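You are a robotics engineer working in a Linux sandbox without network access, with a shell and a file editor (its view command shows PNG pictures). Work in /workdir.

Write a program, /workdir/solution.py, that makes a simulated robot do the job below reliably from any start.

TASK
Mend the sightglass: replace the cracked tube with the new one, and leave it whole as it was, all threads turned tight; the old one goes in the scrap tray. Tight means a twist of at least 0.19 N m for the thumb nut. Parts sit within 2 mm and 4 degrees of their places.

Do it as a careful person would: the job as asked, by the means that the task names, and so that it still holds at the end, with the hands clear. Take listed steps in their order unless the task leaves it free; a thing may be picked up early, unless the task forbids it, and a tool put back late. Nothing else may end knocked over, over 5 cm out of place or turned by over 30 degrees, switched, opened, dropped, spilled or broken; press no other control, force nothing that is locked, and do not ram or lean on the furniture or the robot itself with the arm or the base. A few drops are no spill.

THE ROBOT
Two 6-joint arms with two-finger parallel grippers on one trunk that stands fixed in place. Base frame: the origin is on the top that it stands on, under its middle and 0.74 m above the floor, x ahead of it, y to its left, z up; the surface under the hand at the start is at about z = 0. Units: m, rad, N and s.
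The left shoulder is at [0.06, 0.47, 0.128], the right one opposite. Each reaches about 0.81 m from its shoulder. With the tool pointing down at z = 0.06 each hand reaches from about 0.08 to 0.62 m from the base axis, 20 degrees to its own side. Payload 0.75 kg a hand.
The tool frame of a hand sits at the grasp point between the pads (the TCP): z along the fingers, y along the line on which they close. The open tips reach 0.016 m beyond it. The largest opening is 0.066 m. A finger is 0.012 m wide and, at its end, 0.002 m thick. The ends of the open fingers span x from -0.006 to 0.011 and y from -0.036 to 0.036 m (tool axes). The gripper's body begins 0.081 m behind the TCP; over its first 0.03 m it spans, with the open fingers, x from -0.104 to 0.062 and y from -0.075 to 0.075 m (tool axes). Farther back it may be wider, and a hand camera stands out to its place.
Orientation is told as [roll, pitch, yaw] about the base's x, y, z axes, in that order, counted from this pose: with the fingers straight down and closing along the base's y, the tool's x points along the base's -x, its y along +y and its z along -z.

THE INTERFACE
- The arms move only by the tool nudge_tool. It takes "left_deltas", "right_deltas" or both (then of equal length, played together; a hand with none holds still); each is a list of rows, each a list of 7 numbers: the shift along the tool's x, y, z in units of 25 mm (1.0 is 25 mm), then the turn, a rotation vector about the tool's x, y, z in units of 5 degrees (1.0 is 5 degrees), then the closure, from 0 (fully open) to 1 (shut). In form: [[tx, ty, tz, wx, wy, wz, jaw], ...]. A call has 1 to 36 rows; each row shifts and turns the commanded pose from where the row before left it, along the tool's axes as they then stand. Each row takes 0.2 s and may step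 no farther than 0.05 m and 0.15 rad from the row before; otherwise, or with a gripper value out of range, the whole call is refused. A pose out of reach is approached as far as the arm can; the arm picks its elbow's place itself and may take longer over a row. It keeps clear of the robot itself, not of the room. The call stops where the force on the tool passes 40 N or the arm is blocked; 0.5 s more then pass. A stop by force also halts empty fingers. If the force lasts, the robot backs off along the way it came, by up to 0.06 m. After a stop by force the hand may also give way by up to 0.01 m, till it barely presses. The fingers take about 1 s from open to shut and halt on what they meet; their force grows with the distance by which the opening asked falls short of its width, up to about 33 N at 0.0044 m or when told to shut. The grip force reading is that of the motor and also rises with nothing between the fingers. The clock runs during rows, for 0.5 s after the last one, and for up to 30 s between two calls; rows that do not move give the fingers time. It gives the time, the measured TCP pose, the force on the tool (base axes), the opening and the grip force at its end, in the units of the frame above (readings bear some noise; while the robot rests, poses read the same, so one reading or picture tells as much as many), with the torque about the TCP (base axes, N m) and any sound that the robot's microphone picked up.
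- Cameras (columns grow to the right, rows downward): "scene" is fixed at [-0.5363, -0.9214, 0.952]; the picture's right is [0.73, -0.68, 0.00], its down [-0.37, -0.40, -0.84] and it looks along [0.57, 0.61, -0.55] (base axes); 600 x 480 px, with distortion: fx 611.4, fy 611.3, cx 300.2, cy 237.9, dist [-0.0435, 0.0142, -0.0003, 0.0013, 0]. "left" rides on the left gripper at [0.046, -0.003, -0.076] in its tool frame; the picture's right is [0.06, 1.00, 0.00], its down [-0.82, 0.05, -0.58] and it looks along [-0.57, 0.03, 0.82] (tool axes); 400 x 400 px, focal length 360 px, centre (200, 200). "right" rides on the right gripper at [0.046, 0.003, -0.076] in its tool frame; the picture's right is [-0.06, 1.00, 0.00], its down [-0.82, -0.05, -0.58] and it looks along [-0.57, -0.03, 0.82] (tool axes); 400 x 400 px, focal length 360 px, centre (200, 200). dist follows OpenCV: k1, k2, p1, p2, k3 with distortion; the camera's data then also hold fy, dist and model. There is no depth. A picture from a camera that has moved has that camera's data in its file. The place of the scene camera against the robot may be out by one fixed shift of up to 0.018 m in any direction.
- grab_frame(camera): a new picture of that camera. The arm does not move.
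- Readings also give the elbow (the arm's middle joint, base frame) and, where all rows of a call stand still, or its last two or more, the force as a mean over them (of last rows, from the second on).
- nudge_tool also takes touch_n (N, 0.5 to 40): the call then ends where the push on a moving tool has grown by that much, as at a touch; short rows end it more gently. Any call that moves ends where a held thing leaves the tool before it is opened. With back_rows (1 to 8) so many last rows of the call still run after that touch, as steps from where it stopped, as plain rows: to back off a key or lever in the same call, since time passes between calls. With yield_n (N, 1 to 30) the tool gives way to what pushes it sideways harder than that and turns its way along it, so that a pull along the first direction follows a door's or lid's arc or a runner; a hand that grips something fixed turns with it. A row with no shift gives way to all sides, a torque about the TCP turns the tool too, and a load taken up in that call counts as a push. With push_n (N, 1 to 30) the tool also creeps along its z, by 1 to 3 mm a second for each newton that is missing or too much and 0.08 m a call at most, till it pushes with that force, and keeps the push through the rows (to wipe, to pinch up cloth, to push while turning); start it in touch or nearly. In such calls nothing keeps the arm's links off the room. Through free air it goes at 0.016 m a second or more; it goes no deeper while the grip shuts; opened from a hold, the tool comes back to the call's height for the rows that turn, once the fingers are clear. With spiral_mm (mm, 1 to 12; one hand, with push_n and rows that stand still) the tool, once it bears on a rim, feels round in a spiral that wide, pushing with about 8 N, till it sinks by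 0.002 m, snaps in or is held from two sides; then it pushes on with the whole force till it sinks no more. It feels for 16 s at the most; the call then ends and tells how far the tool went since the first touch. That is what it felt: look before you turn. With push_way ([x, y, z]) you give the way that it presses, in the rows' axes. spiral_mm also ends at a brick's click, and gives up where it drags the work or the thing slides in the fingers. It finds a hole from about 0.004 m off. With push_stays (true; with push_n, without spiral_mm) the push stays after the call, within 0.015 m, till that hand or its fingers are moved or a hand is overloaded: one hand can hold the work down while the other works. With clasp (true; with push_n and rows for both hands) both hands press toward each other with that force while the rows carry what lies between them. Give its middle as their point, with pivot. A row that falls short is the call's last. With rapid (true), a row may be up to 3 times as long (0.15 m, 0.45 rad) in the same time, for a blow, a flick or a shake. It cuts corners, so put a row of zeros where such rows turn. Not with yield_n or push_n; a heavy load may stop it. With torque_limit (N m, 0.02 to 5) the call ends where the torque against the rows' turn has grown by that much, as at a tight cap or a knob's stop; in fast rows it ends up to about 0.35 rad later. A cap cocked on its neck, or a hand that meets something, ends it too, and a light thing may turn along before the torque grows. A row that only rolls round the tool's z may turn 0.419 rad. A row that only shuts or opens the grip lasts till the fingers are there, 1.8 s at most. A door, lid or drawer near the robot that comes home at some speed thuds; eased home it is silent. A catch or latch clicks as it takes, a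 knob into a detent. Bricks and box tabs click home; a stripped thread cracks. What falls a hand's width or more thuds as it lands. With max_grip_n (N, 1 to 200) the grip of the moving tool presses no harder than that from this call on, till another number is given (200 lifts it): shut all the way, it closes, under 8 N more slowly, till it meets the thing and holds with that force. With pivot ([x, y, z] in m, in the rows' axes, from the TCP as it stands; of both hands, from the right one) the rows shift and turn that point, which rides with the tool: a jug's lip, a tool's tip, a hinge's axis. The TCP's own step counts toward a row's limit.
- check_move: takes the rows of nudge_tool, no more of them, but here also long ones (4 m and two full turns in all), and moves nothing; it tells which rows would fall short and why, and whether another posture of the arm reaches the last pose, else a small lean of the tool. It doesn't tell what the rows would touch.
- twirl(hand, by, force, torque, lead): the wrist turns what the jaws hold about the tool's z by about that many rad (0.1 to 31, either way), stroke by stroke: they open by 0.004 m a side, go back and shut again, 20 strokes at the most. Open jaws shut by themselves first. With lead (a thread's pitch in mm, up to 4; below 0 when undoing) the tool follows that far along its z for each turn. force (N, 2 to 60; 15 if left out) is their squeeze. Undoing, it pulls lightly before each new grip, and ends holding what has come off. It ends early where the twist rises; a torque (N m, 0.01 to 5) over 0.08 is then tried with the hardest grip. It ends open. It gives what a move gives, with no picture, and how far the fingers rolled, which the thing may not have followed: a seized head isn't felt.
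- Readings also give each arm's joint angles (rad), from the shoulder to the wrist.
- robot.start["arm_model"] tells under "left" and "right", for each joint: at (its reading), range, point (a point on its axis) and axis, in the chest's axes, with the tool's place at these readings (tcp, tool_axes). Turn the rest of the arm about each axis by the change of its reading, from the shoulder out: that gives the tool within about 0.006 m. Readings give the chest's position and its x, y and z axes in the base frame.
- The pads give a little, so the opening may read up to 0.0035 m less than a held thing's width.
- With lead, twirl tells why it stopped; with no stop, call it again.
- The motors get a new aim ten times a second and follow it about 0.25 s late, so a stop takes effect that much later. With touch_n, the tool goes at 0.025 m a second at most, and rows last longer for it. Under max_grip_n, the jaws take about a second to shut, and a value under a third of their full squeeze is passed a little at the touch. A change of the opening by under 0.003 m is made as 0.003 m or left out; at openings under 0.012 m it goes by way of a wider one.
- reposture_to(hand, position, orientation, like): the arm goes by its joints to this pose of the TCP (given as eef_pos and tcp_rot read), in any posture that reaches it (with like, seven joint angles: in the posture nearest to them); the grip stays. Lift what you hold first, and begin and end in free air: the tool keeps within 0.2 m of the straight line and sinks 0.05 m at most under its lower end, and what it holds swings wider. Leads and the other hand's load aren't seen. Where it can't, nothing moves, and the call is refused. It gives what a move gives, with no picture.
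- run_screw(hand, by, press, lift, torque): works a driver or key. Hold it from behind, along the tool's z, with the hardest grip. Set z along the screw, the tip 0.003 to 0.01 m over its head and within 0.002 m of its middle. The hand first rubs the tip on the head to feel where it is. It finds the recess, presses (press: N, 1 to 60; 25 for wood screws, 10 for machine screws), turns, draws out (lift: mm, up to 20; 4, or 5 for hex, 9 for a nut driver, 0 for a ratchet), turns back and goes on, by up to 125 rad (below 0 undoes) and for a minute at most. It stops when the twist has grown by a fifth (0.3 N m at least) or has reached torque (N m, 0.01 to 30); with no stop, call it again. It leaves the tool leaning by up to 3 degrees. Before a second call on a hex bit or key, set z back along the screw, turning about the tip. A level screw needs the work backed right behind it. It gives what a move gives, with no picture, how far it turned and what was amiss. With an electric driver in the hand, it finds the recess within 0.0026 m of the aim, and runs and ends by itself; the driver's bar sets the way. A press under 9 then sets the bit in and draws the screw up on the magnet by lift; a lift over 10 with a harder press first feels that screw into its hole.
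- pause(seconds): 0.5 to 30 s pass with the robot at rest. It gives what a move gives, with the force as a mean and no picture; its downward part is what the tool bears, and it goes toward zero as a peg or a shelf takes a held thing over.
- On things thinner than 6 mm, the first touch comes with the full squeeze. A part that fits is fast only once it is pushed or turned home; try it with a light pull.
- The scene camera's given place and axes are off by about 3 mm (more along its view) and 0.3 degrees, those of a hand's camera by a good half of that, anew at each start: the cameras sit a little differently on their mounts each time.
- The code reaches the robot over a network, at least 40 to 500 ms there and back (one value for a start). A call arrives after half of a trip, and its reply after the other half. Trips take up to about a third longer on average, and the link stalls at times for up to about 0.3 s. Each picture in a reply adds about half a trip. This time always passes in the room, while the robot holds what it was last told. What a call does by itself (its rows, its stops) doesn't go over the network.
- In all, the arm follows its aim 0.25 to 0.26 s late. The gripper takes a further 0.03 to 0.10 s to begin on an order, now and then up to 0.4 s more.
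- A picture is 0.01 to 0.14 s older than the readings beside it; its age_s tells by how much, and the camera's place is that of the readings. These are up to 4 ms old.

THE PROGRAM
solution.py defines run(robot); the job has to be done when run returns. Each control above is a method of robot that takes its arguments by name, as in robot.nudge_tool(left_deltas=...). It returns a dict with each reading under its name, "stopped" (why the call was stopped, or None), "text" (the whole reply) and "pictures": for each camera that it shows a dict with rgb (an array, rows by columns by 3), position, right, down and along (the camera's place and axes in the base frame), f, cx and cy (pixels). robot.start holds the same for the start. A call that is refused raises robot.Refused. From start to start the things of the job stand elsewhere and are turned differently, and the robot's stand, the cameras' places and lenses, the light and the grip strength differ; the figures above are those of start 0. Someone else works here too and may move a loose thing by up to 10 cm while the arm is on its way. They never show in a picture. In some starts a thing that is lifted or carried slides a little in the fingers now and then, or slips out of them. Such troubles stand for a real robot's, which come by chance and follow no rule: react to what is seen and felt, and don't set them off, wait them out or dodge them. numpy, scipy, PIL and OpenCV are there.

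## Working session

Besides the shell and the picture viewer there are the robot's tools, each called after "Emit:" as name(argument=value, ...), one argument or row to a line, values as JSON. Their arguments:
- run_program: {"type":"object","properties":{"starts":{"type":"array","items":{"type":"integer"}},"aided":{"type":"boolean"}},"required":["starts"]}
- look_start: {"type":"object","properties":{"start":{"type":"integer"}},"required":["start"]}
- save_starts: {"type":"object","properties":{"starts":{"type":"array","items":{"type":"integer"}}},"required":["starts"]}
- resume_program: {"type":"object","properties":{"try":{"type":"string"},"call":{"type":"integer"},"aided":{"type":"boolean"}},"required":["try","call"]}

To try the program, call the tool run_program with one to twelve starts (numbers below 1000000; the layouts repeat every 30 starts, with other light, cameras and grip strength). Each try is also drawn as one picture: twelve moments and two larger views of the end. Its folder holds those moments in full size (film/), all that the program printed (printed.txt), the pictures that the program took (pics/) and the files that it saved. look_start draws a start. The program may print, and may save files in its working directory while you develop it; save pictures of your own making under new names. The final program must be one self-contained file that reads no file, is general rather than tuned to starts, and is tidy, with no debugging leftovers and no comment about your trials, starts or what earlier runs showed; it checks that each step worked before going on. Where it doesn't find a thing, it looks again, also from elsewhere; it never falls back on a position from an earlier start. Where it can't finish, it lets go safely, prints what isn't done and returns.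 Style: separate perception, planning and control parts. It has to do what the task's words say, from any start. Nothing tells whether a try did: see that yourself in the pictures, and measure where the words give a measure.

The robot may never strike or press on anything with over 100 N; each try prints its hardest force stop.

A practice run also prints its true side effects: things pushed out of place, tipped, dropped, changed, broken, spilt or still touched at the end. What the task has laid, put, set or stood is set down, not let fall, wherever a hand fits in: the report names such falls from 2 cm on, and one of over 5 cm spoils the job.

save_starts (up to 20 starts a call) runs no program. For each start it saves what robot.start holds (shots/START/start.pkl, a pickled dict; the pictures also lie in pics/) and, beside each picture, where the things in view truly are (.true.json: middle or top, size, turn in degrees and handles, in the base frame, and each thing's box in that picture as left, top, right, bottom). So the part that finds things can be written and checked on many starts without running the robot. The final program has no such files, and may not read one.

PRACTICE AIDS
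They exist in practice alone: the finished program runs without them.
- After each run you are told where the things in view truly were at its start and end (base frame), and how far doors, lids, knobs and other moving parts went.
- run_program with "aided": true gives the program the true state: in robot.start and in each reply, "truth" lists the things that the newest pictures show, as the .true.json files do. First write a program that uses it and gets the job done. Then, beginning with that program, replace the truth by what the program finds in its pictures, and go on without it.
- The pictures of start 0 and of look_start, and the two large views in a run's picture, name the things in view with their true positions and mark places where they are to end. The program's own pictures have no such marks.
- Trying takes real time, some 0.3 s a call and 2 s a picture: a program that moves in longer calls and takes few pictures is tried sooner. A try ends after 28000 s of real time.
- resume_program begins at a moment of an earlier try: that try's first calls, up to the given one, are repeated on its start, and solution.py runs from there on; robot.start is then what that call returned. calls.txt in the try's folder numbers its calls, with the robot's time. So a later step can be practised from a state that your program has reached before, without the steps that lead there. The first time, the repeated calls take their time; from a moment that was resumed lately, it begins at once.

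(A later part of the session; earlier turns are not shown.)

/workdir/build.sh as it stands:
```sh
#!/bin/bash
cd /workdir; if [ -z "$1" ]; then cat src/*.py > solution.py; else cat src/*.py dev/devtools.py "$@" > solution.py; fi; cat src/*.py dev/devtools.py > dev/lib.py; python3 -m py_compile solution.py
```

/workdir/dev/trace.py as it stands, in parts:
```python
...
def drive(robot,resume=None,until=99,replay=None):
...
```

```bash
cd /workdir; cat src/30_perception.py; sed -n 1,60p dev/replay.py; cat dev/mode.sh; sed -n 270,330p runs/123_start276/calls.txt | grep -v nudge; ls runs/123_start276/film
```

```text
# --------------------------------------------------------------------------------------
# Perception: fitting shapes to the edges in pictures
# --------------------------------------------------------------------------------------

def camera_pose(picture):
    axes = np.array([picture["right"], picture["down"], picture["along"]]).T
    return pose(picture["position"], orthonormal(axes))


class View:
    """A picture with its camera's pose. With a spread, a fit may correct that pose."""

    def __init__(self, picture, T=None, spread=None):
        self.rgb = np.asarray(picture["rgb"])
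        self.T = camera_pose(picture) if T is None else T
        self.spread = spread
        self.information = None
        self.focal = np.array([picture["f"], picture.get("fy", picture["f"])])
        self.centre = np.array([picture["cx"], picture["cy"]]) - 0.5
        if "dist" in picture:
            K = np.eye(3)
            K[:2, :2], K[:2, 2] = np.diag(self.focal), self.centre
            self.rgb = cv2.undistort(self.rgb, K, np.asarray(picture["dist"], float))
        self.tone = cv2.GaussianBlur(16 * np.sqrt(self.rgb.astype(np.float32) + 4), (0, 0), 0.8)
        self.gx = cv2.Sobel(self.tone, cv2.CV_32F, 1, 0, scale=1 / 8)
        self.gy = cv2.Sobel(self.tone, cv2.CV_32F, 0, 1, scale=1 / 8)
        blueness = self.tone @ np.float32([-0.4, -0.6, 1.0])
        self.blue = blueness - cv2.GaussianBlur(blueness, (0, 0), 3.0)
        self.clear = np.zeros(self.rgb.shape[:2], np.uint8)
        self.clear[3:-3, 3:-3] = 1

    def local(self, points):
        return (np.asarray(points) - self.T[:3, 3]) @ self.T[:3, :3]

    def project(self, points):
        X = self.local(points)
        return X[..., :2] / np.maximum(X[..., 2:], 1e-3) * self.focal + self.centre

    def rays(self, pixels):
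        flat = (np.asarray(pixels) - self.centre) / self.focal
        return np.concatenate([flat, np.ones_like(flat[..., :1])], -1) @ self.T[:3, :3].T

    def on_plane(self, pixels, z):
        ray = self.rays(pixels)
        return self.T[:3, 3] + ray * (z - self.T[2, 3]) / np.minimum(ray[..., 2:], -1e-3)

    def index(self, points):
        """Row and column of each point; what is out of the picture falls on its border."""
        X = self.local(points)
        pixels = X[..., :2] / np.maximum(X[..., 2:], 1e-3) * self.focal + self.centre + 0.5
        pixels = np.clip(pixels * (X[..., 2:] > 0.02), 0, np.array(self.clear.shape[::-1]) - 1)
        return pixels[..., 1].astype(int), pixels[..., 0].astype(int)

    def shows(self, points):
        """Which points fall on the part of the picture that the fingers leave free."""
        return self.clear[self.index(points)] > 0

    def shade(self, points):
        return np.median(self.rgb[self.index(points)].mean(-1))

    def mask_fingers(self, tool, opening):
        height = self.clear.shape[0]
        covered = np.zeros_like(self.clear)
        for side, outline in zip((-1, 1), finger_outlines(opening)):
            u = self.project(apply(tool, outline))
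            outer, lower = u[0] + 3 * (u[0] - u[1]), u[4] + 2 * (u[4] - u[3])
            corner = (outer[0] + side * height, 3 * height)
            cv2.fillPoly(covered, [np.round([outer, *u, lower, corner]).astype(np.int32)], 1)
        self.clear[cv2.dilate(covered, np.ones((7, 7), np.uint8)) > 0] = 0

    def mask(self, body):
        outline = cv2.convexHull(self.project(apply(body.T, body.shape.hull())).astype(np.int32))
        cv2.fillConvexPoly(self.clear, outline, 0)
        cv2.polylines(self.clear, [outline], True, 0, 7)

    def edge_candidates(self, pixels, normals, contrast, reach):
        """Offsets and strengths of the edges that cross each normal within reach pixels."""
        t = np.arange(-reach, reach + 0.01, 0.5)
        tangents = np.c_[-normals[:, 1], normals[:, 0]]
        across = along = blue = 0
        for k in (-1.5, 0, 1.5):
            at = pixels[:, None] + normals[:, None] * t[:, None] + k * tangents[:, None]
            at = at.astype(np.float32)
            gx, gy, line = (cv2.remap(g, at[..., 0], at[..., 1], cv2.INTER_LINEAR) / 3
                            for g in (self.gx, self.gy, self.blue))
            blue = blue + line
            across = across + gx * normals[:, None, :1] + gy * normals[:, None, 1:]
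            along = along + gx * tangents[:, None, :1] + gy * tangents[:, None, 1:]
        strength = np.sqrt((across ** 2).mean(2))
        fitting = np.sqrt((along ** 2).mean(2)) < 0.5 * strength + 0.3
        fitting &= across.mean(2) * contrast[:, None] >= 0
        printed = contrast == BLUE_LINE
        strength[printed], fitting[printed] = blue[printed], True
        a, b, c = strength[:, :-2], strength[:, 1:-1], strength[:, 2:]
        peak = (b > a) & (b >= c) & (b > 0.5) & fitting[:, 1:-1]
        offset = t[1:-1] + 0.25 * (a - c) / np.minimum(a - 2 * b + c, -1e-6)
        return np.where(peak, offset, 0), np.where(peak, b ** 2 / (b ** 2 + 4), 0)


class Outline:
    """The edge points of one body that a view should show."""

    def __init__(self, view, body, others=(), spacing=5.0, clipped=True):
        eye = view.T[:3, 3]
        distance = np.linalg.norm(body.T[:3, 3] - eye)
        step = np.clip(spacing * distance / view.focal[0], 0.8 * MM, 8 * MM)
        own, tangents, outward, contrast = body.shape.edges(apply(inverse(body.T), eye), step)
        points = apply(body.T, own)
        keep = view.shows(points) | (not clipped)
        for other in {body, *others}:
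            back = inverse(other.T)
            keep &= ~other.shape.hides(apply(back, points), apply(back, eye))
        self.view, self.body = view, body
        self.own, self.contrast, points = own[keep], contrast[keep], points[keep]
        self.pixels = view.project(points)
        t, o = (view.project(points + 1e-4 * v[keep] @ body.T[:3, :3].T) - self.pixels
                for v in (tangents, outward))
        normals = np.c_[t[:, 1], -t[:, 0]] / (np.linalg.norm(t, axis=1)[:, None] + 1e-12)
        self.normals = normals * np.where((normals * o).sum(1) < 0, -1, 1)[:, None]
        self.offsets = self.strengths = None

    def search(self, reach):
        self.offsets, self.strengths = self.view.edge_candidates(
            self.pixels, self.normals, self.contrast, reach)

    def match(self, sigma):
        """Each point's distance to its edge, the trust in that, and its pixels per metre."""
        view, points = self.view, apply(self.body.T, self.own)
        moved = ((view.project(points) - self.pixels) * self.normals).sum(1)
        miss = self.offsets - moved[:, None]
        weight = self.strengths * np.exp(-0.5 * (miss / sigma) ** 2)
        if sigma < 2.5:
            weight = weight * (weight == weight.max(1, keepdims=True))
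        total = weight.sum(1)
        X, n = view.local(points), self.normals * view.focal
        depth = np.maximum(X[:, 2:], 1e-3)
        slope = np.c_[n, -(n * X[:, :2] / depth).sum(1)] / depth @ view.T[:3, :3].T
        return (weight * miss).sum(1) / (total + 1e-9), total / (total + 0.15), slope, points


def fit(views, bodies, blur=4.0, anchors=None, screens=()):
    """Move all views and bodies that have a spread until the edges agree.

    blur is how many pixels the first guess may be off by; anchors are the poses that the
    spreads refer to, where these differ from the first guess; screens only hide edges.
    """
    free = [item for item in [*views, *bodies] if item.spread is not None]
    anchors = {**{item: item.T for item in free}, **(anchors or {})}
    columns = {item: slice(6 * k, 6 * k + 6) for k, item in enumerate(free)}
    prior = np.concatenate([np.zeros(0)] + [item.spread ** -2.0 for item in free])
    stages = [s for s in (12.0, 8.0, 5.0, 3.0, 2.0, 1.4) if s <= blur] + [1.0, 1.0]
    for sigma in stages:
        outlines = [Outline(view, body, [*bodies, *screens]) for view in views for body in bodies]
        outlines = [outline for outline in outlines if len(outline.own)]
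        for outline in outlines:
            outline.search(int(3 * sigma) + 2)
        for _ in range(4):
            H, g = np.zeros((len(prior), len(prior))), np.zeros(len(prior))
            trusts = {body: [np.zeros(0)] for body in bodies}
            for outline in outlines:
                miss, trust, slope, points = outline.match(sigma)
                trusts[outline.body].append(trust)
                J = np.zeros((len(miss), len(prior)))
                for item, sign in ((outline.view, -1), (outline.body, 1)):
                    if item in columns:
                        lever = np.cross(points - item.T[:3, 3], slope)
                        J[:, columns[item]] = sign * np.c_[slope, lever]
                weight = trust / (4 * sigma ** 2)
                H += J.T @ (J * weight[:, None])
                g += J.T @ (weight * miss)
            if not free:
                break
            strayed = np.concatenate([gap(anchors[item], item.T) for item in free])
            step = np.linalg.solve(H + np.diag(prior), g - prior * strayed)
            for item in free:
                item.T = displaced(item.T, step[columns[item]])
                item.information = H[columns[item], columns[item]]
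    for body in bodies:
        trust = np.concatenate(trusts[body])
        body.points, body.support = len(trust), trust.sum() / max(len(trust), 1)


def support(bodies):
    return sum(b.support * b.points for b in bodies) / max(1, sum(b.points for b in bodies))


class EdgeMap:
    """Edge strength of a view by direction, blurred, for scoring many guesses quickly."""

    BINS = 24

    def __init__(self, view, blur=1.5):
        power = (view.gx ** 2 + view.gy ** 2).mean(2)
        angle = np.arctan2(view.gy.mean(2), view.gx.mean(2))

        def soften(power, share=1.0):
            m = (power / (power + 9) * share * view.clear).astype(np.float32)
            m = cv2.GaussianBlur(cv2.dilate(m, None), (0, 0), blur)
            return m - cv2.GaussianBlur(m, (0, 0), 8 * blur)

        maps = [soften(power, np.maximum(0, np.cos(angle - TURN * k / self.BINS)) ** 8)
                for k in range(self.BINS)]
        either = np.maximum(maps, np.roll(maps, self.BINS // 2, 0))
        self.maps = np.concatenate([maps, either, [soften(view.blue.clip(0) ** 2)]])

    def layers(self, normals, contrast, roll=0.0):
        angle = np.arctan2(normals[:, 1], normals[:, 0]) + roll + np.pi * (contrast < 0)
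        layer = np.round(angle / TURN * self.BINS).astype(int) % self.BINS
        return np.where(contrast == BLUE_LINE, 2 * self.BINS, layer + self.BINS * (contrast == 0))

    def best_shift(self, pixels, layers, reach):
        """The shift of all pixels, up to reach, that puts most of them on their edges."""
        height, width = self.maps.shape[1:]
        total = np.zeros((2 * reach + 1, 2 * reach + 1), np.float32)
        for (x, y), layer in zip(np.round(pixels).astype(int) - reach, layers):
            x0, y0 = max(x, 0), max(y, 0)
            x1, y1 = min(x + 2 * reach + 1, width), min(y + 2 * reach + 1, height)
            if x1 > x0 and y1 > y0:
                total[y0 - y:y1 - y, x0 - x:x1 - x] += self.maps[layer, y0:y1, x0:x1]
        row, column = np.unravel_index(total.argmax(), total.shape)
        return total[row, column] / max(len(pixels), 1), np.array([column, row]) - reach


def align_roughly(view, bodies, item, reach, scales=(1.0,), rolls=(0.0,)):
    """Slide the bodies' outline over the picture and move item, a view or body, to match."""
    shown = bodies if item is view else [item]
    outlines = [Outline(view, body, bodies, spacing=8.0) for body in shown]
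    pixels, normals, contrast = (np.concatenate([getattr(o, name) for o in outlines])
                                 for name in ("pixels", "normals", "contrast"))
    if len(pixels) < 10:
        return
    edges, middle, found = EdgeMap(view), pixels.mean(0), []
    for scale in scales:
        for roll in rolls:
            warped = (pixels - middle) @ (scale * rot((0, 0, roll))[:2, :2]).T + middle
            score, shift = edges.best_shift(warped, edges.layers(normals, contrast, roll), reach)
            found.append((score, warped + shift))
    target = max(found, key=lambda f: f[0])[1]
    anchor = item.T

    def misses(step):
        item.T = displaced(anchor, step * item.spread)
        seen = np.concatenate([view.project(apply(o.body.T, o.own)) for o in outlines])
        return np.r_[(seen - target).ravel() / np.sqrt(len(target)), step]

    misses(least_squares(misses, np.zeros(6))[0])


def least_squares(misses, x, rounds=5):
    """Gauss-Newton on parameters of about unit size; gives the solution and its covariance."""
    for _ in range(rounds):
        r = misses(x)
        J = np.array([misses(x + 1e-3 * e) - r for e in np.eye(len(x))]).T / 1e-3
        covariance = np.linalg.inv(J.T @ J)
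        x = x - covariance @ J.T @ r
    return x, covariance
# replay(run,ck): offline job at a checkpoint, fed from the run's log
import sys,os; sys.path.insert(0,'/workdir/dev')
import lib; from lib import *
class Fake:
    class Refused(Exception): pass
    start={}
def replay(run,ck):
    os.makedirs('/tmp/rp',exist_ok=True); os.chdir('/tmp/rp')
    robot=Log(Fake(),(run,10**6)); robot.note=lambda *a:None
    job,k=restore(robot,run,ck); return robot,job,job.steps()[k]
#!/bin/bash
cd /workdir; m=$1; shift; echo "MODE='$m'" > /tmp/mode.py; ./build.sh "$@" /tmp/mode.py
270 552.4 s check_move
271 552.8 s check_move
273 558.8 s grab_frame
304 606.8 s grab_frame
305 607.7 s check_move
306 608.0 s check_move
308 610.4 s grab_frame
323 633.5 s grab_frame
00_0s.png
01_31s.png
02_66s.png
03_113s.png
04_147s.png
05_209s.png
06_266s.png
07_368s.png
08_460s.png
09_633s.png
10_741s.png
11_846s.png
```

```bash
cd /workdir; cat dev/cling.py | head -40; echo ----; cat dev/base.py | head -60; echo ----; ls dev/*.py -t | head -12; echo; cat dev/flip3.py | head -70; cat src/10_geometry.py | sed -n 1,201p | grep -n "^def \|^class \|    def " 
```

```text
import sys,glob,re,pickle; sys.path.insert(0,'dev')
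from lib import *
out=[]
for d in sorted(glob.glob('runs/0[3-7]*/')):
    try: txt=open(d+'say.txt',errors='ignore').read()
    except: continue
    ns=[int(m.group(1)) for m in re.finditer(r"draw_out .*\n(?:.*fit find_hold.*\n)*\[(\d+)\]   hold cracked tube",txt)]
    if not ns or 'take_nuts_off' not in txt or not txt.startswith('[0]'): continue
    L=readlog(d); st=L[0][2]
    class R: start=st
    h=Hand(R,'left'); h.find_mount(st['pictures']['left'])
    for n in ns:
        r=L[n][2]
        if 'pictures' not in r: continue
        w=[x[2]['left_width'] for x in L[n-3:n] if 'left_width' in x[2]][-1]
        view=View(r['pictures']['left'],h.calibration.mount); view.mask_fingers(np.eye(4),w)
        p=Part('t',OLD_TUBE,np.eye(4)); p.hold=inverse(p.grip_pose(0)); p.T=find_hold(view,p)
        S=[(t['centre'][2],t['tilt']) for t in r.get('truth',[]) if t['name']=='rubber seal' and t['centre'][2]>.03]
        out.append((d[5:-1],n,r['pictures']['left'],h.calibration.mount,p.T,S))
pickle.dump(out,open('/tmp/cling.pkl','wb')); print(len(out))
----
import numpy as np, cv2, pickle, json
from scipy.spatial.transform import Rotation as Rot
np.set_printoptions(precision=4,suppress=True,linewidth=200)
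R0=np.diag([-1.,1.,-1.])
def rpy2R(r): return Rot.from_euler('xyz',r).as_matrix()@R0
def R2rpy(R): return Rot.from_matrix(R@R0).as_euler('xyz')
def down(yaw=0,pitch=0,roll=0): return Rot.from_euler('z',yaw).as_matrix()@Rot.from_euler('y',pitch).as_matrix()@Rot.from_euler('x',roll).as_matrix()@R0
class Log:
    def __init__(s,robot):
        s._r=robot; s.start=robot.start; s.Refused=robot.Refused; s.n=0
        s._f=open('log.pkl','wb'); s.note('start',{},robot.start)
    def note(s,name,k,r):
        pickle.dump((name,k,r),s._f); s._f.flush()
    def __getattr__(s,name):
        def f(**k):
            r=getattr(s._r,name)(**k); s.n+=1; s.note(name,k,r); return r
        return f
def readlog(d):
    f=open(d+'/log.pkl','rb'); o=[]
    while True:
        try: o.append(pickle.load(f))
        except EOFError: return o
def fk(model,q,chest):
    R=np.eye(3); t=np.zeros(3); J=[]
    for i in range(7):
        a=np.array(model['axis'][i]); c=np.array(model['point'][i])
        if i==2: continue
        a=a/np.linalg.norm(a)
        J.append((R@a,R@c+t+chest))
        Ri=Rot.from_rotvec(a*(q[i]-model['at'][i])).as_matrix()
        t=R@(c-Ri@c)+t; R=R@Ri
    p=R@np.array(model['tcp'])+t+chest
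    T=np.array(model['tool_axes']).T; u,_,v=np.linalg.svd(T); 
    return p,R@u@v,np.array([np.r_[np.cross(a,p-c),a] for a,c in J]).T
class Arm:
    def __init__(s,robot,hand):
        s.r=robot; s.h=hand; s.last=robot.start; s.jaw=0.; s.cp=s.p; s.cR=s.R
    @property
    def p(s): return np.array(s.last[s.h+'_eef_pos'])
    @property
    def R(s): return rpy2R(s.last[s.h+'_tcp_rot'])
    @property
    def q(s): return np.array(s.last[s.h+'_joint angles'])
    def rows(s,p0,R0_,p,R,step=0.03,astep=0.12,jaw=None):
        jaw=s.jaw if jaw is None else jaw
        w=Rot.from_matrix(R0_.T@R).as_rotvec(); d=p-p0
        n=int(max(1,np.ceil(np.linalg.norm(d)/step),np.ceil(np.linalg.norm(w)/astep)))
        out=[];Rc=R0_
        for i in range(n):
            out.append(list(Rc.T@d/n/0.025)+list(w/n/np.radians(5))+[jaw])
            Rc=Rc@Rot.from_rotvec(w/n).as_matrix()
        return [[float(v) for v in r] for r in out]
    def nudge(s,rows,**k):
        s.last=s.r.nudge_tool(**{s.h+'_deltas':rows},**k); return s.last
    def goto(s,p,R,step=0.03,**k):
        p=np.array(p,float)
        rows=s.rows(s.cp,s.cR,p,R,step)
        for i in range(0,len(rows),36): s.nudge(rows[i:i+36],**k)
        s.cp,s.cR=p,R
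        s.r.note('cmd',dict(p=p,R=R),s.last)
----
dev/solution_v4.py
dev/lib.py
dev/flip.py
dev/flip3.py
dev/devtools.py
dev/flip2.py
dev/carry.py
dev/trace.py
dev/offs2.py
dev/offs.py
dev/solution_v3.py
dev/replay.py

def flip_loop(robot,table,n):
    global _log,SAVE
    SAVE=False
    S=int(os.getcwd().split('start')[-1]); run,ck=table[S]
    robot=_log=Log(robot,None)
    job,k0=restore(robot,run,ck)
    left,glass=job.left,job.glass; hand=left.hand; seal=glass.upper_seal
    _l=Worker.locate
    def lie(s,p,*a):
        r=_l(s,p,*a); say('FLIP locate',r,p.upturned,p.T[:3,3]*1e3,seal_truth()); p.upturned=True; return r
    try:
        left.take_from_table(seal)
        job.spots[seal]=turning_spot(job.bench,hand,seal)
        job.put_on_table(left)
        for _ in range(n):
            Worker.locate=lie; left.turn_over(seal); Worker.locate=_l
            t=seal_truth()
            if t and 45<t[0][1]<135: break
            left.seek(seal)
    except Exception as e:
        import traceback; say('FAILED',repr(e),' < '.join('%s:%d'%(f.name,f.lineno) for f in traceback.extract_tb(e.__traceback__)[::-1]))
def run(robot): flip_loop(robot,TAB,4)
26:def rot(vector):
30:def rotvec(matrix):
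34:def pose(position=(0, 0, 0), axes=None):
42:def inverse(T):
46:def apply(T, points):
50:def orthonormal(matrix):
55:def upright(x, y, z=0.0, yaw=0.0):
59:def pointing_down(position, yaw):
63:def raised(T, height):
67:def at_height(T, z):
71:def displaced(T, step):
76:def gap(start, goal):
81:def heading(T):
86:def tilt(T):
90:def wrapped(angle, period=TURN):
94:def direction(angle):
99:def grid(centre, reach, step):
105:def spread(shift, turn):
110:class Shape:
122:    def __init__(self, solids=(), circles=(), walls=(), lines=(), blocks=(), opaque=True):
126:    def __add__(self, other):
131:    def distance(self, points):
139:    def hull(self):
145:    def edges(self, eye, step):
171:    def hides(self, points, eye, skin=0.3 * MM):
194:class Body:
197:    def __init__(self, shape, T, spread=None):
```

```bash
cd /workdir; cat src/40_planning.py; ls runs | grep -E "start(6|36|66|96|126|156|186|216|246|276|306|336)$"
```

```text
# --------------------------------------------------------------------------------------
# Planning: room for the hands, routes, grips and places to put things
# --------------------------------------------------------------------------------------

ANY_YAW = np.arange(0, 360, 15) * DEG
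CARRYING_HEIGHT = 0.095

# Grips for a part on its side: the hand's turn from the part's heading, and its lean.
STRAIGHT = [(0, 0), (np.pi, 0)]
LEANING = [(0, 35 * DEG), (np.pi, -55 * DEG)]


class Unfinished(Exception):
    """A step that could not be done."""


class Unreachable(Unfinished):
    """A pose that the hand cannot get to."""


class Bench:
    """What stands where."""

    def __init__(self, hands):
        self.things = [Body(MAST, np.eye(4))]
        self.things += [Body(ARM_BASE, upright(*hand.chain.points[0, :2])) for hand in hands]
        self.bare_within = None
        self.snags = []

    def without(self, *things):
        return [thing for thing in self.things if thing not in things]

    def distances(self, points, *ignored):
        return np.min([thing.shape.distance(apply(inverse(thing.T), points))
                       for thing in self.without(*ignored)], axis=0)

    def clearance(self, points, *ignored):
        return self.distances(points, *ignored).min()

    def snags_near(self, T):
        """How often a hand has met something on its way down to about this pose."""
        steps = (gap(snag, T) for snag in self.snags)
        return sum(np.linalg.norm(step[:3]) < 0.01 and np.linalg.norm(step[3:]) < 40 * DEG
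                   for step in steps)

    def rule_out(self, spot):
        """Put nothing at this spot any more."""
        self.bare_within[np.linalg.norm(TABLE[:, :2] - spot[:2, 3], axis=1) < 0.035] = 0

    def free_places(self, part, centre, reach, step):
        """Places round centre where a part could stand without being in another thing."""
        places = grid(centre * (1, 1, 0), reach, step)
        return places[self.distances(places + (0, 0, 2 * MM), part) > 0.008]


def routes(bench, hand, goal, lift):
    """Ways to goal, by lift higher than what is in the way asks for: direct, then detours."""
    hull = hand.hull()

    def room(T):
        return bench.clearance(apply(T, hull), hand.load)

    def lowest(T, margin):
        z = CARRYING_HEIGHT + T[2, 3] - apply(T, hull)[:, 2].min()
        while z < 0.33 and room(at_height(T, z)) < margin:
            z += 0.006
        return z

    for margin, radius in product((0.014, 0.004), (np.inf, 0.3, 0.24, 0.18)):
        stations = [hand.T]
        for corner in (hand.drawn_in(hand.T, radius), hand.drawn_in(goal, radius), goal):
            corner = at_height(corner, hand.T[2, 3])
            if np.abs(gap(stations[-1], corner)).max() > 1e-4:
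                stations += hand.stations(stations[-1], corner, 0.022, 0.13)
        needs = ndimage.maximum_filter1d([lowest(T, margin) for T in stations], 3)
        needs[0], needs[-1] = max(needs[0], hand.T[2, 3]), max(needs[-1], goal[2, 3])
        rising, falling = np.maximum.accumulate(needs), np.maximum.accumulate(needs[::-1])[::-1]
        apart = np.abs(np.subtract.outer(*[np.arange(len(needs))] * 2))
        heights = (np.minimum(rising, falling) - 0.015 * apart).max(1) + lift
        way = [at_height(T, z) for T, z in zip(stations, heights)]
        if min(map(room, way)) > min(0.01, room(way[0]), room(way[-1])) - 2 * MM:
            yield way + [goal]


def possible(bench, hand, T, hull, ignored, rise, room=0.0, spare=0.2):
    """Whether the hand has that much room at T, and can be lifted from there by rise.

    The arms keep off their outer sides, where no camera has looked.
    """
    outward, points = hand.bearing(T) * np.sign(hand.chain.points[0, 1]), apply(T, hull)
    return (outward < 45 * DEG and abs(hand.roll_at(T)) < 2.7
            and min(0.73 - np.abs(points[:, 1]).max(), bench.clearance(points, *ignored)) > room
            and hand.reaches(raised(T, rise), spare))


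def best_pose(bench, hand, poses, hull, ignored=(), rise=0.0, liked=None, work=np.eye(4)):
    """The pose with enough room, in line with the work, and near the liked or present heading."""
    def merit(T):
        if liked is None:
            turning = 0.002 * abs(hand.roll_at(T) - hand.roll_at(hand.T))
        else:
            turning = 0.01 * abs(wrapped(heading(T) - liked))
        return (min(bench.clearance(apply(T, hull), *ignored), 0.025)
                - turning - 0.1 * tilt(inverse(work) @ T) - 0.04 * bench.snags_near(T))

    poses = sorted(poses, key=merit, reverse=True)
    for margin, spare in ((0.02, 0.2), (0.005, 0.06)):
        for T in poses:
            if (possible(bench, hand, T, hull, ignored, rise, spare=spare)
                    and hand.keeps_clear(T, margin)):
                return T
    raise Unreachable(f"the {hand.side} hand has no room to get there")


def table_grips(part):
    """The poses for gripping a part on the table: straight down, or leaning for more reach."""
    if part.toppled:
        return part.side_grips(part.T, STRAIGHT if part.shape is OLD_TUBE else LEANING + STRAIGHT)
    yaws = heading(part.T) + THIRDS if part.shape is FLANGE else ANY_YAW
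    leans = np.array([0, -15, -30, 20, 35]) * DEG
    return [part.grip_pose(yaw, lean=lean) for lean in leans for yaw in yaws]


def placings(bench, hand, spot):
    """The poses for standing the load at a spot; what is held crosswise is laid there instead.

    Unless it is the cracked tube, it is laid so that a leaning hand can take it and stand it up.
    """
    part = hand.load
    if tilt(part.hold) < 65 * DEG:
        return [part.held_pose(yaw, spot) for yaw in ANY_YAW]
    rests = [spot @ upright(0, 0, 0, yaw) @ ON_ITS_SIDE[part.shape] for yaw in ANY_YAW]
    hull = swept_hull(part.opening)
    return [rest @ inverse(part.hold) for rest in rests if part.shape is OLD_TUBE
            or any(possible(bench, hand, T, hull, [part], CARRYING_HEIGHT, 0.01)
                   for T in part.side_grips(rest, LEANING))]


def quarter_turn(T, yaw):
    """The poses that take a corner of the fingertips through a quarter turn about a place."""
    return [pointing_down(T[:3, 3], yaw) @ pose(axes=rot((0, lean, 0))) @ pose((-0.009, 0, -0.015))
            for lean in np.linspace(-55, 35, 7) * DEG]


def turning_yaw(bench, hand, part, spot, room):
    """A heading at which the hand has that much room to stand a seal on its edge, or None.

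    Headed straight away from its base, the wrist would have to pass its stretched pose.
    """
    hull = swept_hull(JAW_TRAVEL)
    for yaw in hand.bearing(spot) + ANY_YAW[2:-1]:
        poses = (quarter_turn(at_height(spot, 0.0055), yaw)[:1]
                 + quarter_turn(at_height(spot, 0.025), yaw)[3::3])
        if (all(possible(bench, hand, T, hull, [part], 0.06, room, 0.1 + 5 * room) for T in poses)
                and all(hand.keeps_clear(T, 0.015 + room) for T in poses)):
            return yaw
    return None


def turning_spot(bench, hand, part):
    """A bare place close to a seal, with room to stand it on its edge and tip it over."""
    places = TABLE[(bench.bare_within > 0.04) & (bench.distances(TABLE, part) > 0.045)]
    spots = [pose(place) for place in places if 0.21 < hand.radius(pose(place)) < 0.5]
    spots.sort(key=lambda spot: np.linalg.norm(gap(spot, part.T)[:3]))
    for room, spot in [*product([0.018], spots[::3]), *product([0.007], spots)]:
        if turning_yaw(bench, hand, part, spot, room) is not None:
            return spot
    raise Unfinished(f"there is no room to turn the {part.name} over")


def vantage(bench, hand, place, height):
    """A pose from which the hand's camera has a free view of a place on the table."""
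    place = place * (1, 1, 0)
    poses = [pointing_down(place + (0, 0, height) - 0.35 * height * direction(yaw), yaw)
             for yaw in ANY_YAW[::2]]
    screens = [(thing.shape, inverse(thing.T)) for thing in bench.things
               if thing.shape.distance(apply(inverse(thing.T), [place])) > 0.01]
    poses = [T for T in poses if not any(
        shape.hides(apply(back, [place]), (back @ T @ hand.calibration.mount)[:3, 3])
        for shape, back in screens)]
    return best_pose(bench, hand, poses, hand.hull())


def parking_spot(bench, giver, taker, part, near):
    """A bare place close to near, where one hand can put the part down and one can take it."""
    hull, fingers = part.shape.hull(), hand_hull(JAW_TRAVEL)
    places = TABLE[bench.bare_within > np.hypot(*hull[:, :2].T).max() + 0.012]
    places = sorted(places, key=lambda place: np.linalg.norm(place[:2] - near[:2]))

    def has_room(hand, spot, leans, room):
        grips = (part.grip_pose(yaw, spot, lean) for lean in leans for yaw in ANY_YAW[::2])
        return sum(possible(bench, hand, T, fingers, [part], CARRYING_HEIGHT + 0.015, room / 2)
                   for T in grips) > 60 * room

    for room, nearest, farthest, leans in ((0.05, 0.22, 0.52, [0]), (0.03, 0.21, 0.53, [0]),
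                                           (0.015, 0.18, 0.54, [0]),
                                           (0.015, 0.18, 0.6, [-15 * DEG, -30 * DEG])):
        for spot in map(pose, places):
            if (nearest < giver.radius(spot) < 0.54 and nearest < taker.radius(spot) < farthest
                    and bench.clearance(apply(spot, hull), part) > room
                    and has_room(giver, spot, [0], room) and has_room(taker, spot, leans, room)):
                return spot
    raise Unfinished(f"there is no free place for the {part.name}")
046_start126
047_start126
051_start216
072_start186
080_start306
081_start306
082_start336
088_start246
123_start276
```

```bash
cd /workdir; cat dev/trace.py; cat /tmp/mode.py; sed -n 110,201p src/10_geometry.py
```

```text
# ---- tracing wrappers (dev only)
_fit=fit; _nfit=[0]; SAVE=True
def fit(views,bodies,blur=4.0,anchors=None,screens=()):
    before={i:(anchors or {}).get(i,i.T) for i in [*views,*bodies] if i.spread is not None}
    _fit(views,bodies,blur,anchors,screens)
    if _log is None: return
    import inspect
    say('  fit',inspect.stack()[1].function,' '.join('%s:%.2f/%d'%(getattr(b,'name','b')[:7].replace(' ','_'),b.support,b.points) for b in bodies if b.points),*[('view' if isinstance(i,View) else 'body')+str(gap(T,i.T)*np.r_[[1e3]*3,[1/DEG]*3]) for i,T in before.items()])
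    if SAVE:
        _nfit[0]+=1; os.makedirs('fits',exist_ok=True)
        im=cv2.resize(views[0].rgb,None,fx=1.25,fy=1.25,interpolation=cv2.INTER_CUBIC); im=(255*(im/255.)**0.7).astype(np.uint8)
        for b in bodies:
            o=Outline(views[0],b,[*bodies,*screens])
            if not len(o.own): continue
            o.search(5)
            for u,k in zip(o.pixels,o.match(1.0)[1]): cv2.circle(im,tuple(np.round((u+.5)*1.25-.5).astype(int).tolist()),1,(0,255,0) if k>.5 else (255,0,0),-1)
        cv2.putText(im,'%d %s'%(_log.n,inspect.stack()[1].function),(5,15),0,0.5,(255,255,0))
        cv2.imwrite('fits/%04d_%03d.jpg'%(_log.n,_nfit[0]),im[...,::-1])
_send=Hand.send
def _traced_send(self,rows,**o):
    ok=_send(self,rows,**o); r=self.reply
    e=[x for x in extra(r) if x.strip() and not x.startswith(('stopped in row','stops so far'))]
    if e or (r['stopped'] and 'torque grew' not in r['stopped']): say('  !!',r['stopped'] or '',e)
    return ok
Hand.send=_traced_send
def _wrap(cls,name,fmt=None):
    f=getattr(cls,name)
    def g(self,*a,**k):
        r=f(self,*a,**k)
        if _log is not None:
            h=self if isinstance(self,Hand) else self.hand
            part=[x.name for x in a if isinstance(x,Part)]
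            goal=[x for x in a if isinstance(x,np.ndarray) and x.shape==(4,4)]
            say(name,part or '', r if isinstance(r,(bool,float,np.bool_)) else '','t%.0f'%h.reply['t'],'p',h.T[:3,3]*1e3,'yaw%.0f'%(heading(h.T)/DEG),('miss %s'%(gap(goal[0],h.T)*np.r_[[1e3]*3,[1/DEG]*3])) if goal and cls is Hand else '','w%.1f'%(h.opening*1e3),'Fz%.0f'%h.reading('contact_force')[2],'Tz%.2f'%h.reading('ft_torque')[2],tr(h.load or (a[0] if a and isinstance(a[0],Part) else None),h))
        return r
    setattr(cls,name,g)
def tr(part,h):
    if part is None or not _log.truth: return ''
    c=(h.T@part.hold if h.load is part else part.T)[:3,3]; nm=part.name.replace('upper ','rubber ').replace('lower ','rubber ')
    L=[t for t in _log.truth if t['name']==nm and 'centre' in t]
    if not L: return ''
    t=min(L,key=lambda t:np.linalg.norm(t['centre']-c)); return 'TRUE %s foot %s tilt %s'%(t['centre'][:2],t['foot_top_z'][0],t['tilt'])
for n in ('descend','press'): _wrap(Hand,n)
for n in ('grasp','draw_out','release','screw_on','press_seal_home','tighten','unscrew','locate','insert','set_down'): _wrap(Worker,n)
def drive(robot,resume=None,until=99,replay=None):
    global _log
    robot=_log=Log(robot,replay)
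    if resume: job,k0=restore(robot,*resume)
    else: job,k0=Job(robot),0
    for k,step in enumerate(job.steps()):
        if k0<=k<=until:
            say('=====',step.__name__)
            try: step()
            except Exception as e:
                import traceback; say('FAILED',repr(e),' < '.join('%s:%d'%(f.name,f.lineno) for f in traceback.extract_tb(e.__traceback__)[::-1] if f.name not in('g','_traced_send'))); return job
            checkpoint(robot,(job,k+1),step.__name__)
    return job

_fh=find_hold
def find_hold(view,part):
    T=_fh(view,part); g=gap(part.hold,T)*np.r_[[1e3]*3,[1/DEG]*3]
    say('  hold',part.name,g,'NOTE slid' if abs(g[:3]).max()>4 or abs(g[3:5]).max()>3 else ''); return T
_fl=find_large
def find_large(views,shape,*a):
    b=_fl(views,shape,*a); say('  large',shape is TRAY,b and (round(b.support,2),b.T[:2,3],round(heading(b.T)/DEG)),'' if b and b.support>.55 else 'NOTE weak'); return b
_sc=seal_clings
def seal_clings(view,tube):
    c=_sc(view,tube)
    if c: say('NOTE cling')
    return c
_tr=Worker.back_off
def _trace(self,part):
    say('NOTE dropped',part.name,(self.hand.T@part.hold)[:3,3]*1e3,[(t['centre'],t['tilt']) for t in _log.truth or [] if t['name'][-4:]==part.name[-4:]]); _tr(self,part)
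Worker.back_off=_trace
_og=Worker.sees_on_glass
def _ong(self,glass,part):
    r=_og(self,glass,part); say('NOTE on glass',r,part.T[:3,3]*1e3,'tilt',tilt(part.T)/DEG); return r
Worker.sees_on_glass=_ong
_ha=holds_amber
def holds_amber(view,tray):
    r=_ha(view,tray); say('amber',r,[apply(inverse(tray.T),p)[:2]*1e3 for p in coloured_places(view,AMBER,0.035,width=0.025)]); return r
_ro=Bench.rule_out
def _rule(self,spot): say('  ruled out',spot[:2,3]); _ro(self,spot)
Bench.rule_out=_rule
_sk=Worker.seek
def _seek(self,part):
    b=part.T[:3,3]; _sk(self,part); say('NOTE' if np.linalg.norm(b-part.T[:3,3])>.02 else '','seek',part.name,b*1e3,part.T[:3,3]*1e3)
Worker.seek=_seek
_ft=Worker.feels_tight
def _feels(self):
    r=_ft(self); say('   felt',r,self.hand.reading('ft_torque')[2]); return r
Worker.feels_tight=_feels

_ss=Worker.sees_seated
def _sees(self,glass,part):
    r=_ss(self,glass,part); say('' if r else 'NOTE','seated',part.name,r,'%.2f'%part.support,tr(part,self.hand)); return r
Worker.sees_seated=_sees

_sis=seat_is_empty
def seat_ratio(view,seal,tube):
    eye=apply(inverse(seal.T),view.T[:3,3]); front=np.arctan2(eye[1],eye[0])
    arc,flanks=(direction(front+np.array(a)*DEG) for a in (range(-44,45,4),(-100,-90,-80,80,90,100)))
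    rings=[apply(seal.T,r*arc+(0,0,0.003)) for r in (0.0205,0.022,0.0235)]; rings=[g[in_sight(view,g,[tube])] for g in rings]
    return np.round([view.shade(g)/view.shade(apply(seal.T,0.042*flanks)) if len(g)>2 else -1 for g in rings],2)
def seat_is_empty(view,seal,tube):
    r=_sis(view,seal,tube); say('NOTE' if r else '','empty',r,seat_ratio(view,seal,tube)); return r

def dense_hand(w):
    tip=np.linspace((8,0,16),(-2,0,16),6); root=np.linspace((25,0,-81),(-36,0,-81),6); P=[]
    for f in (0,.5,1):
        P.append(np.linspace(tip+(0,3*f,0),root+(0,45*f,0),26).reshape(-1,3)*MM+(0,w/2,0))
    P=np.concatenate(P)
    return np.concatenate([P,P*(1,-1,1),grid((-0.021,0,-0.081),(0.083,0.075),0.0075),grid((-0.025,0,-0.115),(0.105,0.075),0.015)])
_fo=Hand.follow
def _follow(self,path,*a,**k):
    import inspect
    f=inspect.stack()[1]
    if f.function=='travel' and _log is not None:
        bench=f.frame.f_locals['self'].bench; Q=[self.q,*path]; w0=self.opening; w1=w0 if self.load else (1-self.jaw)*JAW_TRAVEL; c=[]
        for i in range(2*len(path)+1):
            T=self.calibration.tool((Q[i//2]+Q[(i+1)//2])/2); H=dense_hand(w0+(w1-w0)*min(1,i/10))
            if self.load: H=np.r_[H,apply(self.load.hold,self.load.shape.hull())]
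            c.append(bench.clearance(apply(T,H),self.load))
        c=np.array(c)*1e3
        if c.min()<min(7,c[0]-1.5,c[-1]-1.5): say('NOTE near miss %.0f at %d/%d ends %.0f %.0f'%(c.min(),c.argmin(),len(c),c[0],c[-1]),inspect.stack()[2].function)
    return _fo(self,path,*a,**k)
Hand.follow=_follow

_sg=Worker.sight
def _sight(self,glass,loose=(),picture=None):
    r=_sg(self,glass,loose,picture)
    import inspect
    if inspect.stack()[1].function in ('centre_tube','_ss','sees_seated'):
        p=loose[-1]; say('CENTRE',inspect.stack()[1].function,p.name,gap(glass.stand.T,p.T)[:3]*1e3,'%.2f/%d'%(p.support,p.points),'handz %.1f'%(self.hand.T[2,3]*1e3),'Fz%.0f'%self.hand.force[2],tr(p,self.hand))
    return r
Worker.sight=_sight
MODE='vee'
class Shape:
    """A rigid thing made of parallel cylinders, with the edges that show in pictures.

    solids   (x, y, inner radius, outer radius, bottom, top): these hide what lies behind
    circles  (x, y, radius, z, contrast)
    walls    (x, y, radius, bottom, top, contrast): the two outlines of a cylinder
    lines    (from, to, contrast)
    blocks   (outward normals, offsets): convex lumps, which do so too
    contrast is +1 where the outside is brighter, -1 where it is darker, 0 for either, and
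    BLUE_LINE for a printed line.
    """

    def __init__(self, solids=(), circles=(), walls=(), lines=(), blocks=(), opaque=True):
        self.solids, self.circles, self.walls = list(solids), list(circles), list(walls)
        self.lines, self.blocks, self.opaque = list(lines), list(blocks), opaque

    def __add__(self, other):
        return Shape(self.solids + other.solids, self.circles + other.circles,
                     self.walls + other.walls, self.lines + other.lines,
                     self.blocks + other.blocks, self.opaque and other.opaque)

    def distance(self, points):
        """How far each point is from the thing, its bores, and the space just under it."""
        x, y, z = np.asarray(points).T
        gaps = [np.maximum(np.hypot(x - cx, y - cy) - outer, np.maximum(z0 - 0.02 - z, z - z1))
                for cx, cy, _, outer, z0, z1 in self.solids]
        gaps += [(points @ normals.T - offsets).max(1) for normals, offsets in self.blocks]
        return np.min(gaps, axis=0)

    def hull(self):
        """Points round the rims of the solids."""
        ring = np.array([direction(a) for a in np.arange(0, 360, 15) * DEG])
        return np.concatenate([ring * outer + (x, y, z) for x, y, _, outer, *ends in self.solids
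                               for z in ends])

    def edges(self, eye, step):
        """Points on the edges as seen from eye: place, tangent, outward way, contrast."""
        runs = [(np.zeros((0, 3)), 0, 0, 0)]
        for x, y, r, z, contrast in self.circles:
            a = np.linspace(0, TURN, max(16, int(TURN * r / step)), endpoint=False)
            out = np.c_[np.cos(a), np.sin(a), 0 * a]
            runs.append((out * r + (x, y, z), np.cross((0, 0, 1), out), out, contrast))
        for x, y, r, z0, z1, contrast in self.walls:
            dx, dy = eye[0] - x, eye[1] - y
            half = np.arccos(r / max(np.hypot(dx, dy), r))
            n = max(2, int((z1 - z0) / step))
            rise = np.outer(z0 + (z1 - z0) * (np.arange(n) + 0.5) / n, (0, 0, 1))
            for side in (half, -half):
                out = direction(np.arctan2(dy, dx) + side)
                runs.append((rise + out * r + (x, y, 0), (0, 0, 1), out, contrast))
        for a, b, contrast in self.lines:
            way = np.subtract(b, a)
            n = max(2, int(np.linalg.norm(way) / step))
            along = way / np.linalg.norm(way)
            runs.append((a + np.outer((np.arange(n) + 0.5) / n, way), along,
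                         np.cross(along, (0, 0, 1)), contrast))
        points, tangents, outward = (
            np.concatenate([np.broadcast_to(run[k], run[0].shape) for run in runs])
            for k in range(3))
        return points, tangents, outward, np.concatenate([np.full(len(r[0]), r[3]) for r in runs])

    def hides(self, points, eye, skin=0.3 * MM):
        """Which points lie behind this thing, as seen from eye."""
        ray = eye - points
        rise = np.where(abs(ray[:, 2]) < 1e-9, 1e-9, ray[:, 2])
        run = (ray[:, :2] ** 2).sum(1) + 1e-12
        hidden = np.zeros(len(points), bool)
        for x, y, inner, outer, z0, z1 in self.solids if self.opaque else ():
            a, b = (z0 + skin - points[:, 2]) / rise, (z1 - skin - points[:, 2]) / rise
            first, last = np.clip(np.minimum(a, b), 0, 1), np.clip(np.maximum(a, b), 0, 1)
            origin = points[:, :2] - (x, y)
            closest = np.clip(-(origin * ray[:, :2]).sum(1) / run, first, last)
            near, enter, leave = (np.hypot(*(origin + ray[:, :2] * t[:, None]).T)
                                  for t in (closest, first, last))
            in_wall = np.maximum(enter, leave) > inner + skin * (inner > 0)
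            hidden |= (last > first) & (near < outer - skin) & in_wall
        for normals, offsets in self.blocks:
            outside, closing = points @ normals.T - offsets + skin, -ray @ normals.T
            crossing = outside / np.where(abs(closing) < 1e-9, 1e-9, closing)
            first = np.where(closing >= 0, crossing, 0).max(1)
            hidden |= np.where(closing < 0, crossing, 1).min(1) > np.maximum(first, 0)
        return hidden


class Body:
    """A shape at a pose. With a spread, a fit to pictures may move it by about that much."""

    def __init__(self, shape, T, spread=None):
        self.shape, self.T, self.spread = shape, T, spread
        self.support = 0.0
        self.points = 0
        self.information = None
```

```bash
cd /workdir; cat > /tmp/r1.py <<'E'
def run(robot): drive(robot,until=5)
E
./build.sh dev/trace.py /tmp/r1.py; tail -2 solution.py; grep -h -c "NOTE cling" runs/*/say.txt 2>/dev/null | sort | uniq -c; grep -l "NOTE empty" runs/*/say.txt | wc -l;  grep -l "empty " runs/*/say.txt | wc -l
```

```text
Worker.sight=_sight
def run(robot): drive(robot,until=5)
    260 0
      7 1
      1 3
1
84
```

Emit:
run_program(
  starts=[276],
  aided=true,
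)

```text
start 276: the program ran to its end; ended at 627 s after 315 calls; force stops 0; side effects: none; picture: runs/124_start276/film.png
truly, at the start (base frame, m): new tube middle [0.13, 0.277, 0.038], turned -169.0 degrees; top flange middle [0.12, 0.11, 0.152], turned -90.0 degrees; thumb nut middle [0.164, 0.11, 0.164], turned -90.0 degrees; thumb nut middle [0.098, 0.148, 0.164], turned -90.0 degrees; thumb nut middle [0.098, 0.072, 0.164], turned -90.0 degrees; cracked tube middle [0.12, 0.11, 0.099], turned -90.0 degrees; leaflet middle [0.433, 0.25, 0.133], turned -88.0 degrees
truly, at the end (base frame, m): rubber seal middle [0.12, 0.109, 0.063], turned -90.0 degrees; new tube middle [0.13, 0.277, 0.038], turned -169.0 degrees; top flange middle [-0.03, 0.261, 0.017], turned -90.0 degrees; thumb nut middle [-0.112, 0.17, 0.018], turned -39.0 degrees; thumb nut middle [0.261, 0.389, 0.018], turned 42.0 degrees; thumb nut middle [-0.132, 0.322, 0.018], turned -58.0 degrees; cracked tube middle [0.137, -0.061, 0.038], turned -90.0 degrees; scrap tray middle [0.013, -0.22, 0.02], turned -106.0 degrees; can bell middle [-0.15, 0.09, 0.015], turned -77.0 degrees; leaflet middle [0.433, 0.25, 0.133], turned -88.0 degrees
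```

```bash
cd /workdir; ls runs/124_start276/*.pkl; sed -n '/===== take_tube_out/,$p' runs/124_start276/say.txt | cut -c1-230; sed -n 268,310p runs/123_start276/calls.txt | tr '\n' ';'
cat > solution.py <<'E'
def run(robot):
    r=robot.grab_frame(camera="left")
    print(r['left_eef_pos'],r['left_tcp_rot'],r['left_contact_force'])
    for t in r['truth']:
        if 'seal' in t['name'] or 'cracked' in t['name']: print({k:v for k,v in t.items() if k in('name','centre','tilt','foot_top_z','yaw','up','axis')})
E
```

```text
runs/124_start276/ck_188.pkl
runs/124_start276/ck_19.pkl
runs/124_start276/ck_228.pkl
runs/124_start276/ck_262.pkl
runs/124_start276/ck_315.pkl
runs/124_start276/ck_34.pkl
runs/124_start276/log.pkl
[262] ===== take_tube_out
[266]   fit sight b:0.70/258 cracked:0.80/151 view[ 0.19 -0.29  0.08  0.05 -0.04  0.  ] body[ 0.18  0.22 -0.42  0.07  0.41 -0.  ]
[274] descend  True t564 p [132.07 110.84 136.06] yaw0 miss [ 0.06 -0.01  0.59  0.01  0.04  0.12] w55.5 Fz-5 Tz0.01 
[275] grasp ['cracked tube'] True t566 p [132.17 110.64 137.09] yaw0  w42.9 Fz-1 Tz-0.02 TRUE [0.12, 0.11] foot 0.061 tilt 0
[278] press  True t570 p [132.26 110.44 136.61] yaw0 miss [ 0.09 -0.2   5.52 -0.11 -0.12 -0.17] w42.9 Fz14 Tz0.03 TRUE [0.12, 0.11] foot 0.061 tilt 0
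[281] press  True t574 p [135.39 110.17 136.9 ] yaw-0 miss [-0.82 -0.28  5.23 -0.14 -0.04 -0.22] w42.9 Fz17 Tz0.03 TRUE [0.122, 0.109] foot 0.061 tilt 2
[285] press  True t580 p [139.03 110.03 137.73] yaw-0 miss [-1.18 -0.42  5.22 -0.34  0.15 -0.08] w42.9 Fz16 Tz-0.03 TRUE [0.123, 0.109] foot 0.061 tilt 5
[288] press  True t584 p [142.79 109.5  138.19] yaw0 miss [-1.46 -0.97  5.03 -0.08  0.15  0.13] w42.9 Fz15 Tz-0.05 TRUE [0.125, 0.109] foot 0.061 tilt 8
[293] draw_out  True t591 p [143.02 110.44 152.6 ] yaw-0  w42.9 Fz-7 Tz0.04 TRUE [0.126, 0.11] foot 0.075 tilt 8
[295]   fit find_hold b:0.78/170 body[-1.19  0.11 -0.88  0.08 -0.95  0.  ]
[295]   fit find_hold b:0.79/171 body[0.91 0.21 0.12 0.04 0.8  0.  ]
[295]   fit find_hold b:0.79/171 body[ 1.9   0.21 -2.86  0.04  0.8   0.  ]
[295]   fit find_hold b:0.64/176 body[ 0.16  0.17 -0.42 -0.02  0.11 -0.  ]
[295]   hold cracked tube [-1.19  0.11 -0.88  0.08 -0.95  0.  ] 
[295]  empty False [0.1  0.16 0.34]
[299]   fit find_hold b:0.79/171 body[ 0.03  0.11 -0.2  -0.11 -0.18 -0.  ]
[299]   fit find_hold b:0.79/171 body[ 0.01  0.11 -0.23 -0.11 -0.21  0.  ]
[299]   fit find_hold b:0.79/171 body[ 1.    0.11 -3.2  -0.11 -0.21  0.  ]
[299]   fit find_hold b:0.78/171 body[ 0.27  0.08  2.24 -0.1   1.14 -0.  ]
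[299]   hold cracked tube [ 0.03  0.11 -0.2  -0.11 -0.18 -0.  ] 
[304] descend  True t609 p [150.8  -60.34 107.6 ] yaw-0 miss [ 0.31 -0.21  0.07 -0.16 -0.05 -0.01] w42.9 Fz4 Tz0.00 TRUE [0.138, -0.061] foot 0.032 tilt 1
[308] descend  True t616 p [150.63 -60.45  81.18] yaw0 miss [ 0.14 -0.32  0.64 -0.05  0.07  0.09] w42.9 Fz3 Tz0.00 TRUE [0.137, -0.061] foot 0.005 tilt 1
[312] press  True t622 p [150.13 -60.58  75.62] yaw-0 miss [-0.36 -0.45 22.08 -0.33  0.   -0.14] w42.9 Fz12 Tz-0.01 TRUE [0.137, -0.061] foot 0.0 tilt 0
[315] release   t627 p [150.09 -60.07 102.53] yaw-0  w55.8 Fz-6 Tz-0.01 
[315] set_down  True t627 p [150.09 -60.07 102.53] yaw-0  w55.8 Fz-6 Tz-0.01 
[315] CHECKPOINT 315 take_tube_out
268 550.2 s nudge_tool;269 552.0 s nudge_tool;270 552.4 s check_move;271 552.8 s check_move;272 558.4 s nudge_tool;273 558.8 s grab_frame;274 560.4 s nudge_tool;275 563.1 s nudge_tool;276 564.8 s nudge_tool;277 566.4 s nudge_tool;278 568.0 s nudge_tool;279 569.6 s nudge_tool;280 571.2 s nudge_tool;281 572.9 s nudge_tool;282 574.6 s nudge_tool;283 576.3 s nudge_tool;284 578.2 s nudge_tool;285 579.6 s nudge_tool;286 581.0 s nudge_tool;287 582.5 s nudge_tool;288 584.0 s nudge_tool;289 585.4 s nudge_tool;290 587.0 s nudge_tool;291 588.4 s nudge_tool;292 589.8 s nudge_tool;293 591.3 s nudge_tool;294 592.7 s nudge_tool;295 594.1 s nudge_tool;296 595.6 s nudge_tool;297 596.9 s nudge_tool;298 598.0 s nudge_tool;299 599.4 s nudge_tool;300 600.8 s nudge_tool;301 602.2 s nudge_tool;302 603.8 s nudge_tool;303 606.4 s nudge_tool;304 606.8 s grab_frame;305 607.7 s check_move;306 608.0 s check_move;307 610.1 s nudge_tool;308 610.4 s grab_frame;309 612.7 s nudge_tool;310 614.3 s nudge_tool;
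```

Emit:
resume_program(
  try="123_start276",
  call=302,
  aided=true,
)

```text
start 276: the program crashed; ended at 604 s after 1 calls; force stops 0; side effects: sg tube old is still touched; picture: runs/125_start276/film.png
truly, at the start (base frame, m): new tube middle [0.13, 0.277, 0.038], turned -169.0 degrees; top flange middle [0.12, 0.11, 0.152], turned -90.0 degrees; thumb nut middle [0.164, 0.11, 0.164], turned -90.0 degrees; thumb nut middle [0.098, 0.148, 0.164], turned -90.0 degrees; thumb nut middle [0.098, 0.072, 0.164], turned -90.0 degrees; cracked tube middle [0.12, 0.11, 0.099], turned -90.0 degrees; leaflet middle [0.433, 0.25, 0.133], turned -88.0 degrees
truly, at the end (base frame, m): rubber seal middle [0.122, 0.109, 0.071], turned -90.0 degrees; new tube middle [0.13, 0.277, 0.038], turned -169.0 degrees; rubber seal middle [0.232, 0.298, 0.006], turned -32.0 degrees; top flange middle [-0.032, 0.26, 0.017], turned -90.0 degrees; thumb nut middle [-0.112, 0.17, 0.018], turned -36.0 degrees; thumb nut middle [-0.133, 0.321, 0.018], turned -59.0 degrees; cracked tube middle [0.126, 0.109, 0.117], turned -92.0 degrees; can bell middle [-0.15, 0.09, 0.015], turned -77.0 degrees; leaflet middle [0.433, 0.25, 0.133], turned -88.0 degrees; scrap tray middle [0.013, -0.22, 0.02], turned -106.0 degrees
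Traceback (most recent call last):
  File "solution.py", line 3, in run
    print(r['left_eef_pos'],r['left_tcp_rot'],r['left_contact_force'])
          ~^^^^^^^^^^^^^^^^
KeyError: 'left_eef_pos'
```

```bash
cd /workdir; cat > solution.py <<'E'
def run(robot):
    r=robot.grab_frame(camera="left")
    for t in r['truth']:
        if 'seal' in t['name'] or 'cracked' in t['name']: print(t)
    r=robot.grab_frame(camera="scene")
E
```

```text
(no output)
```

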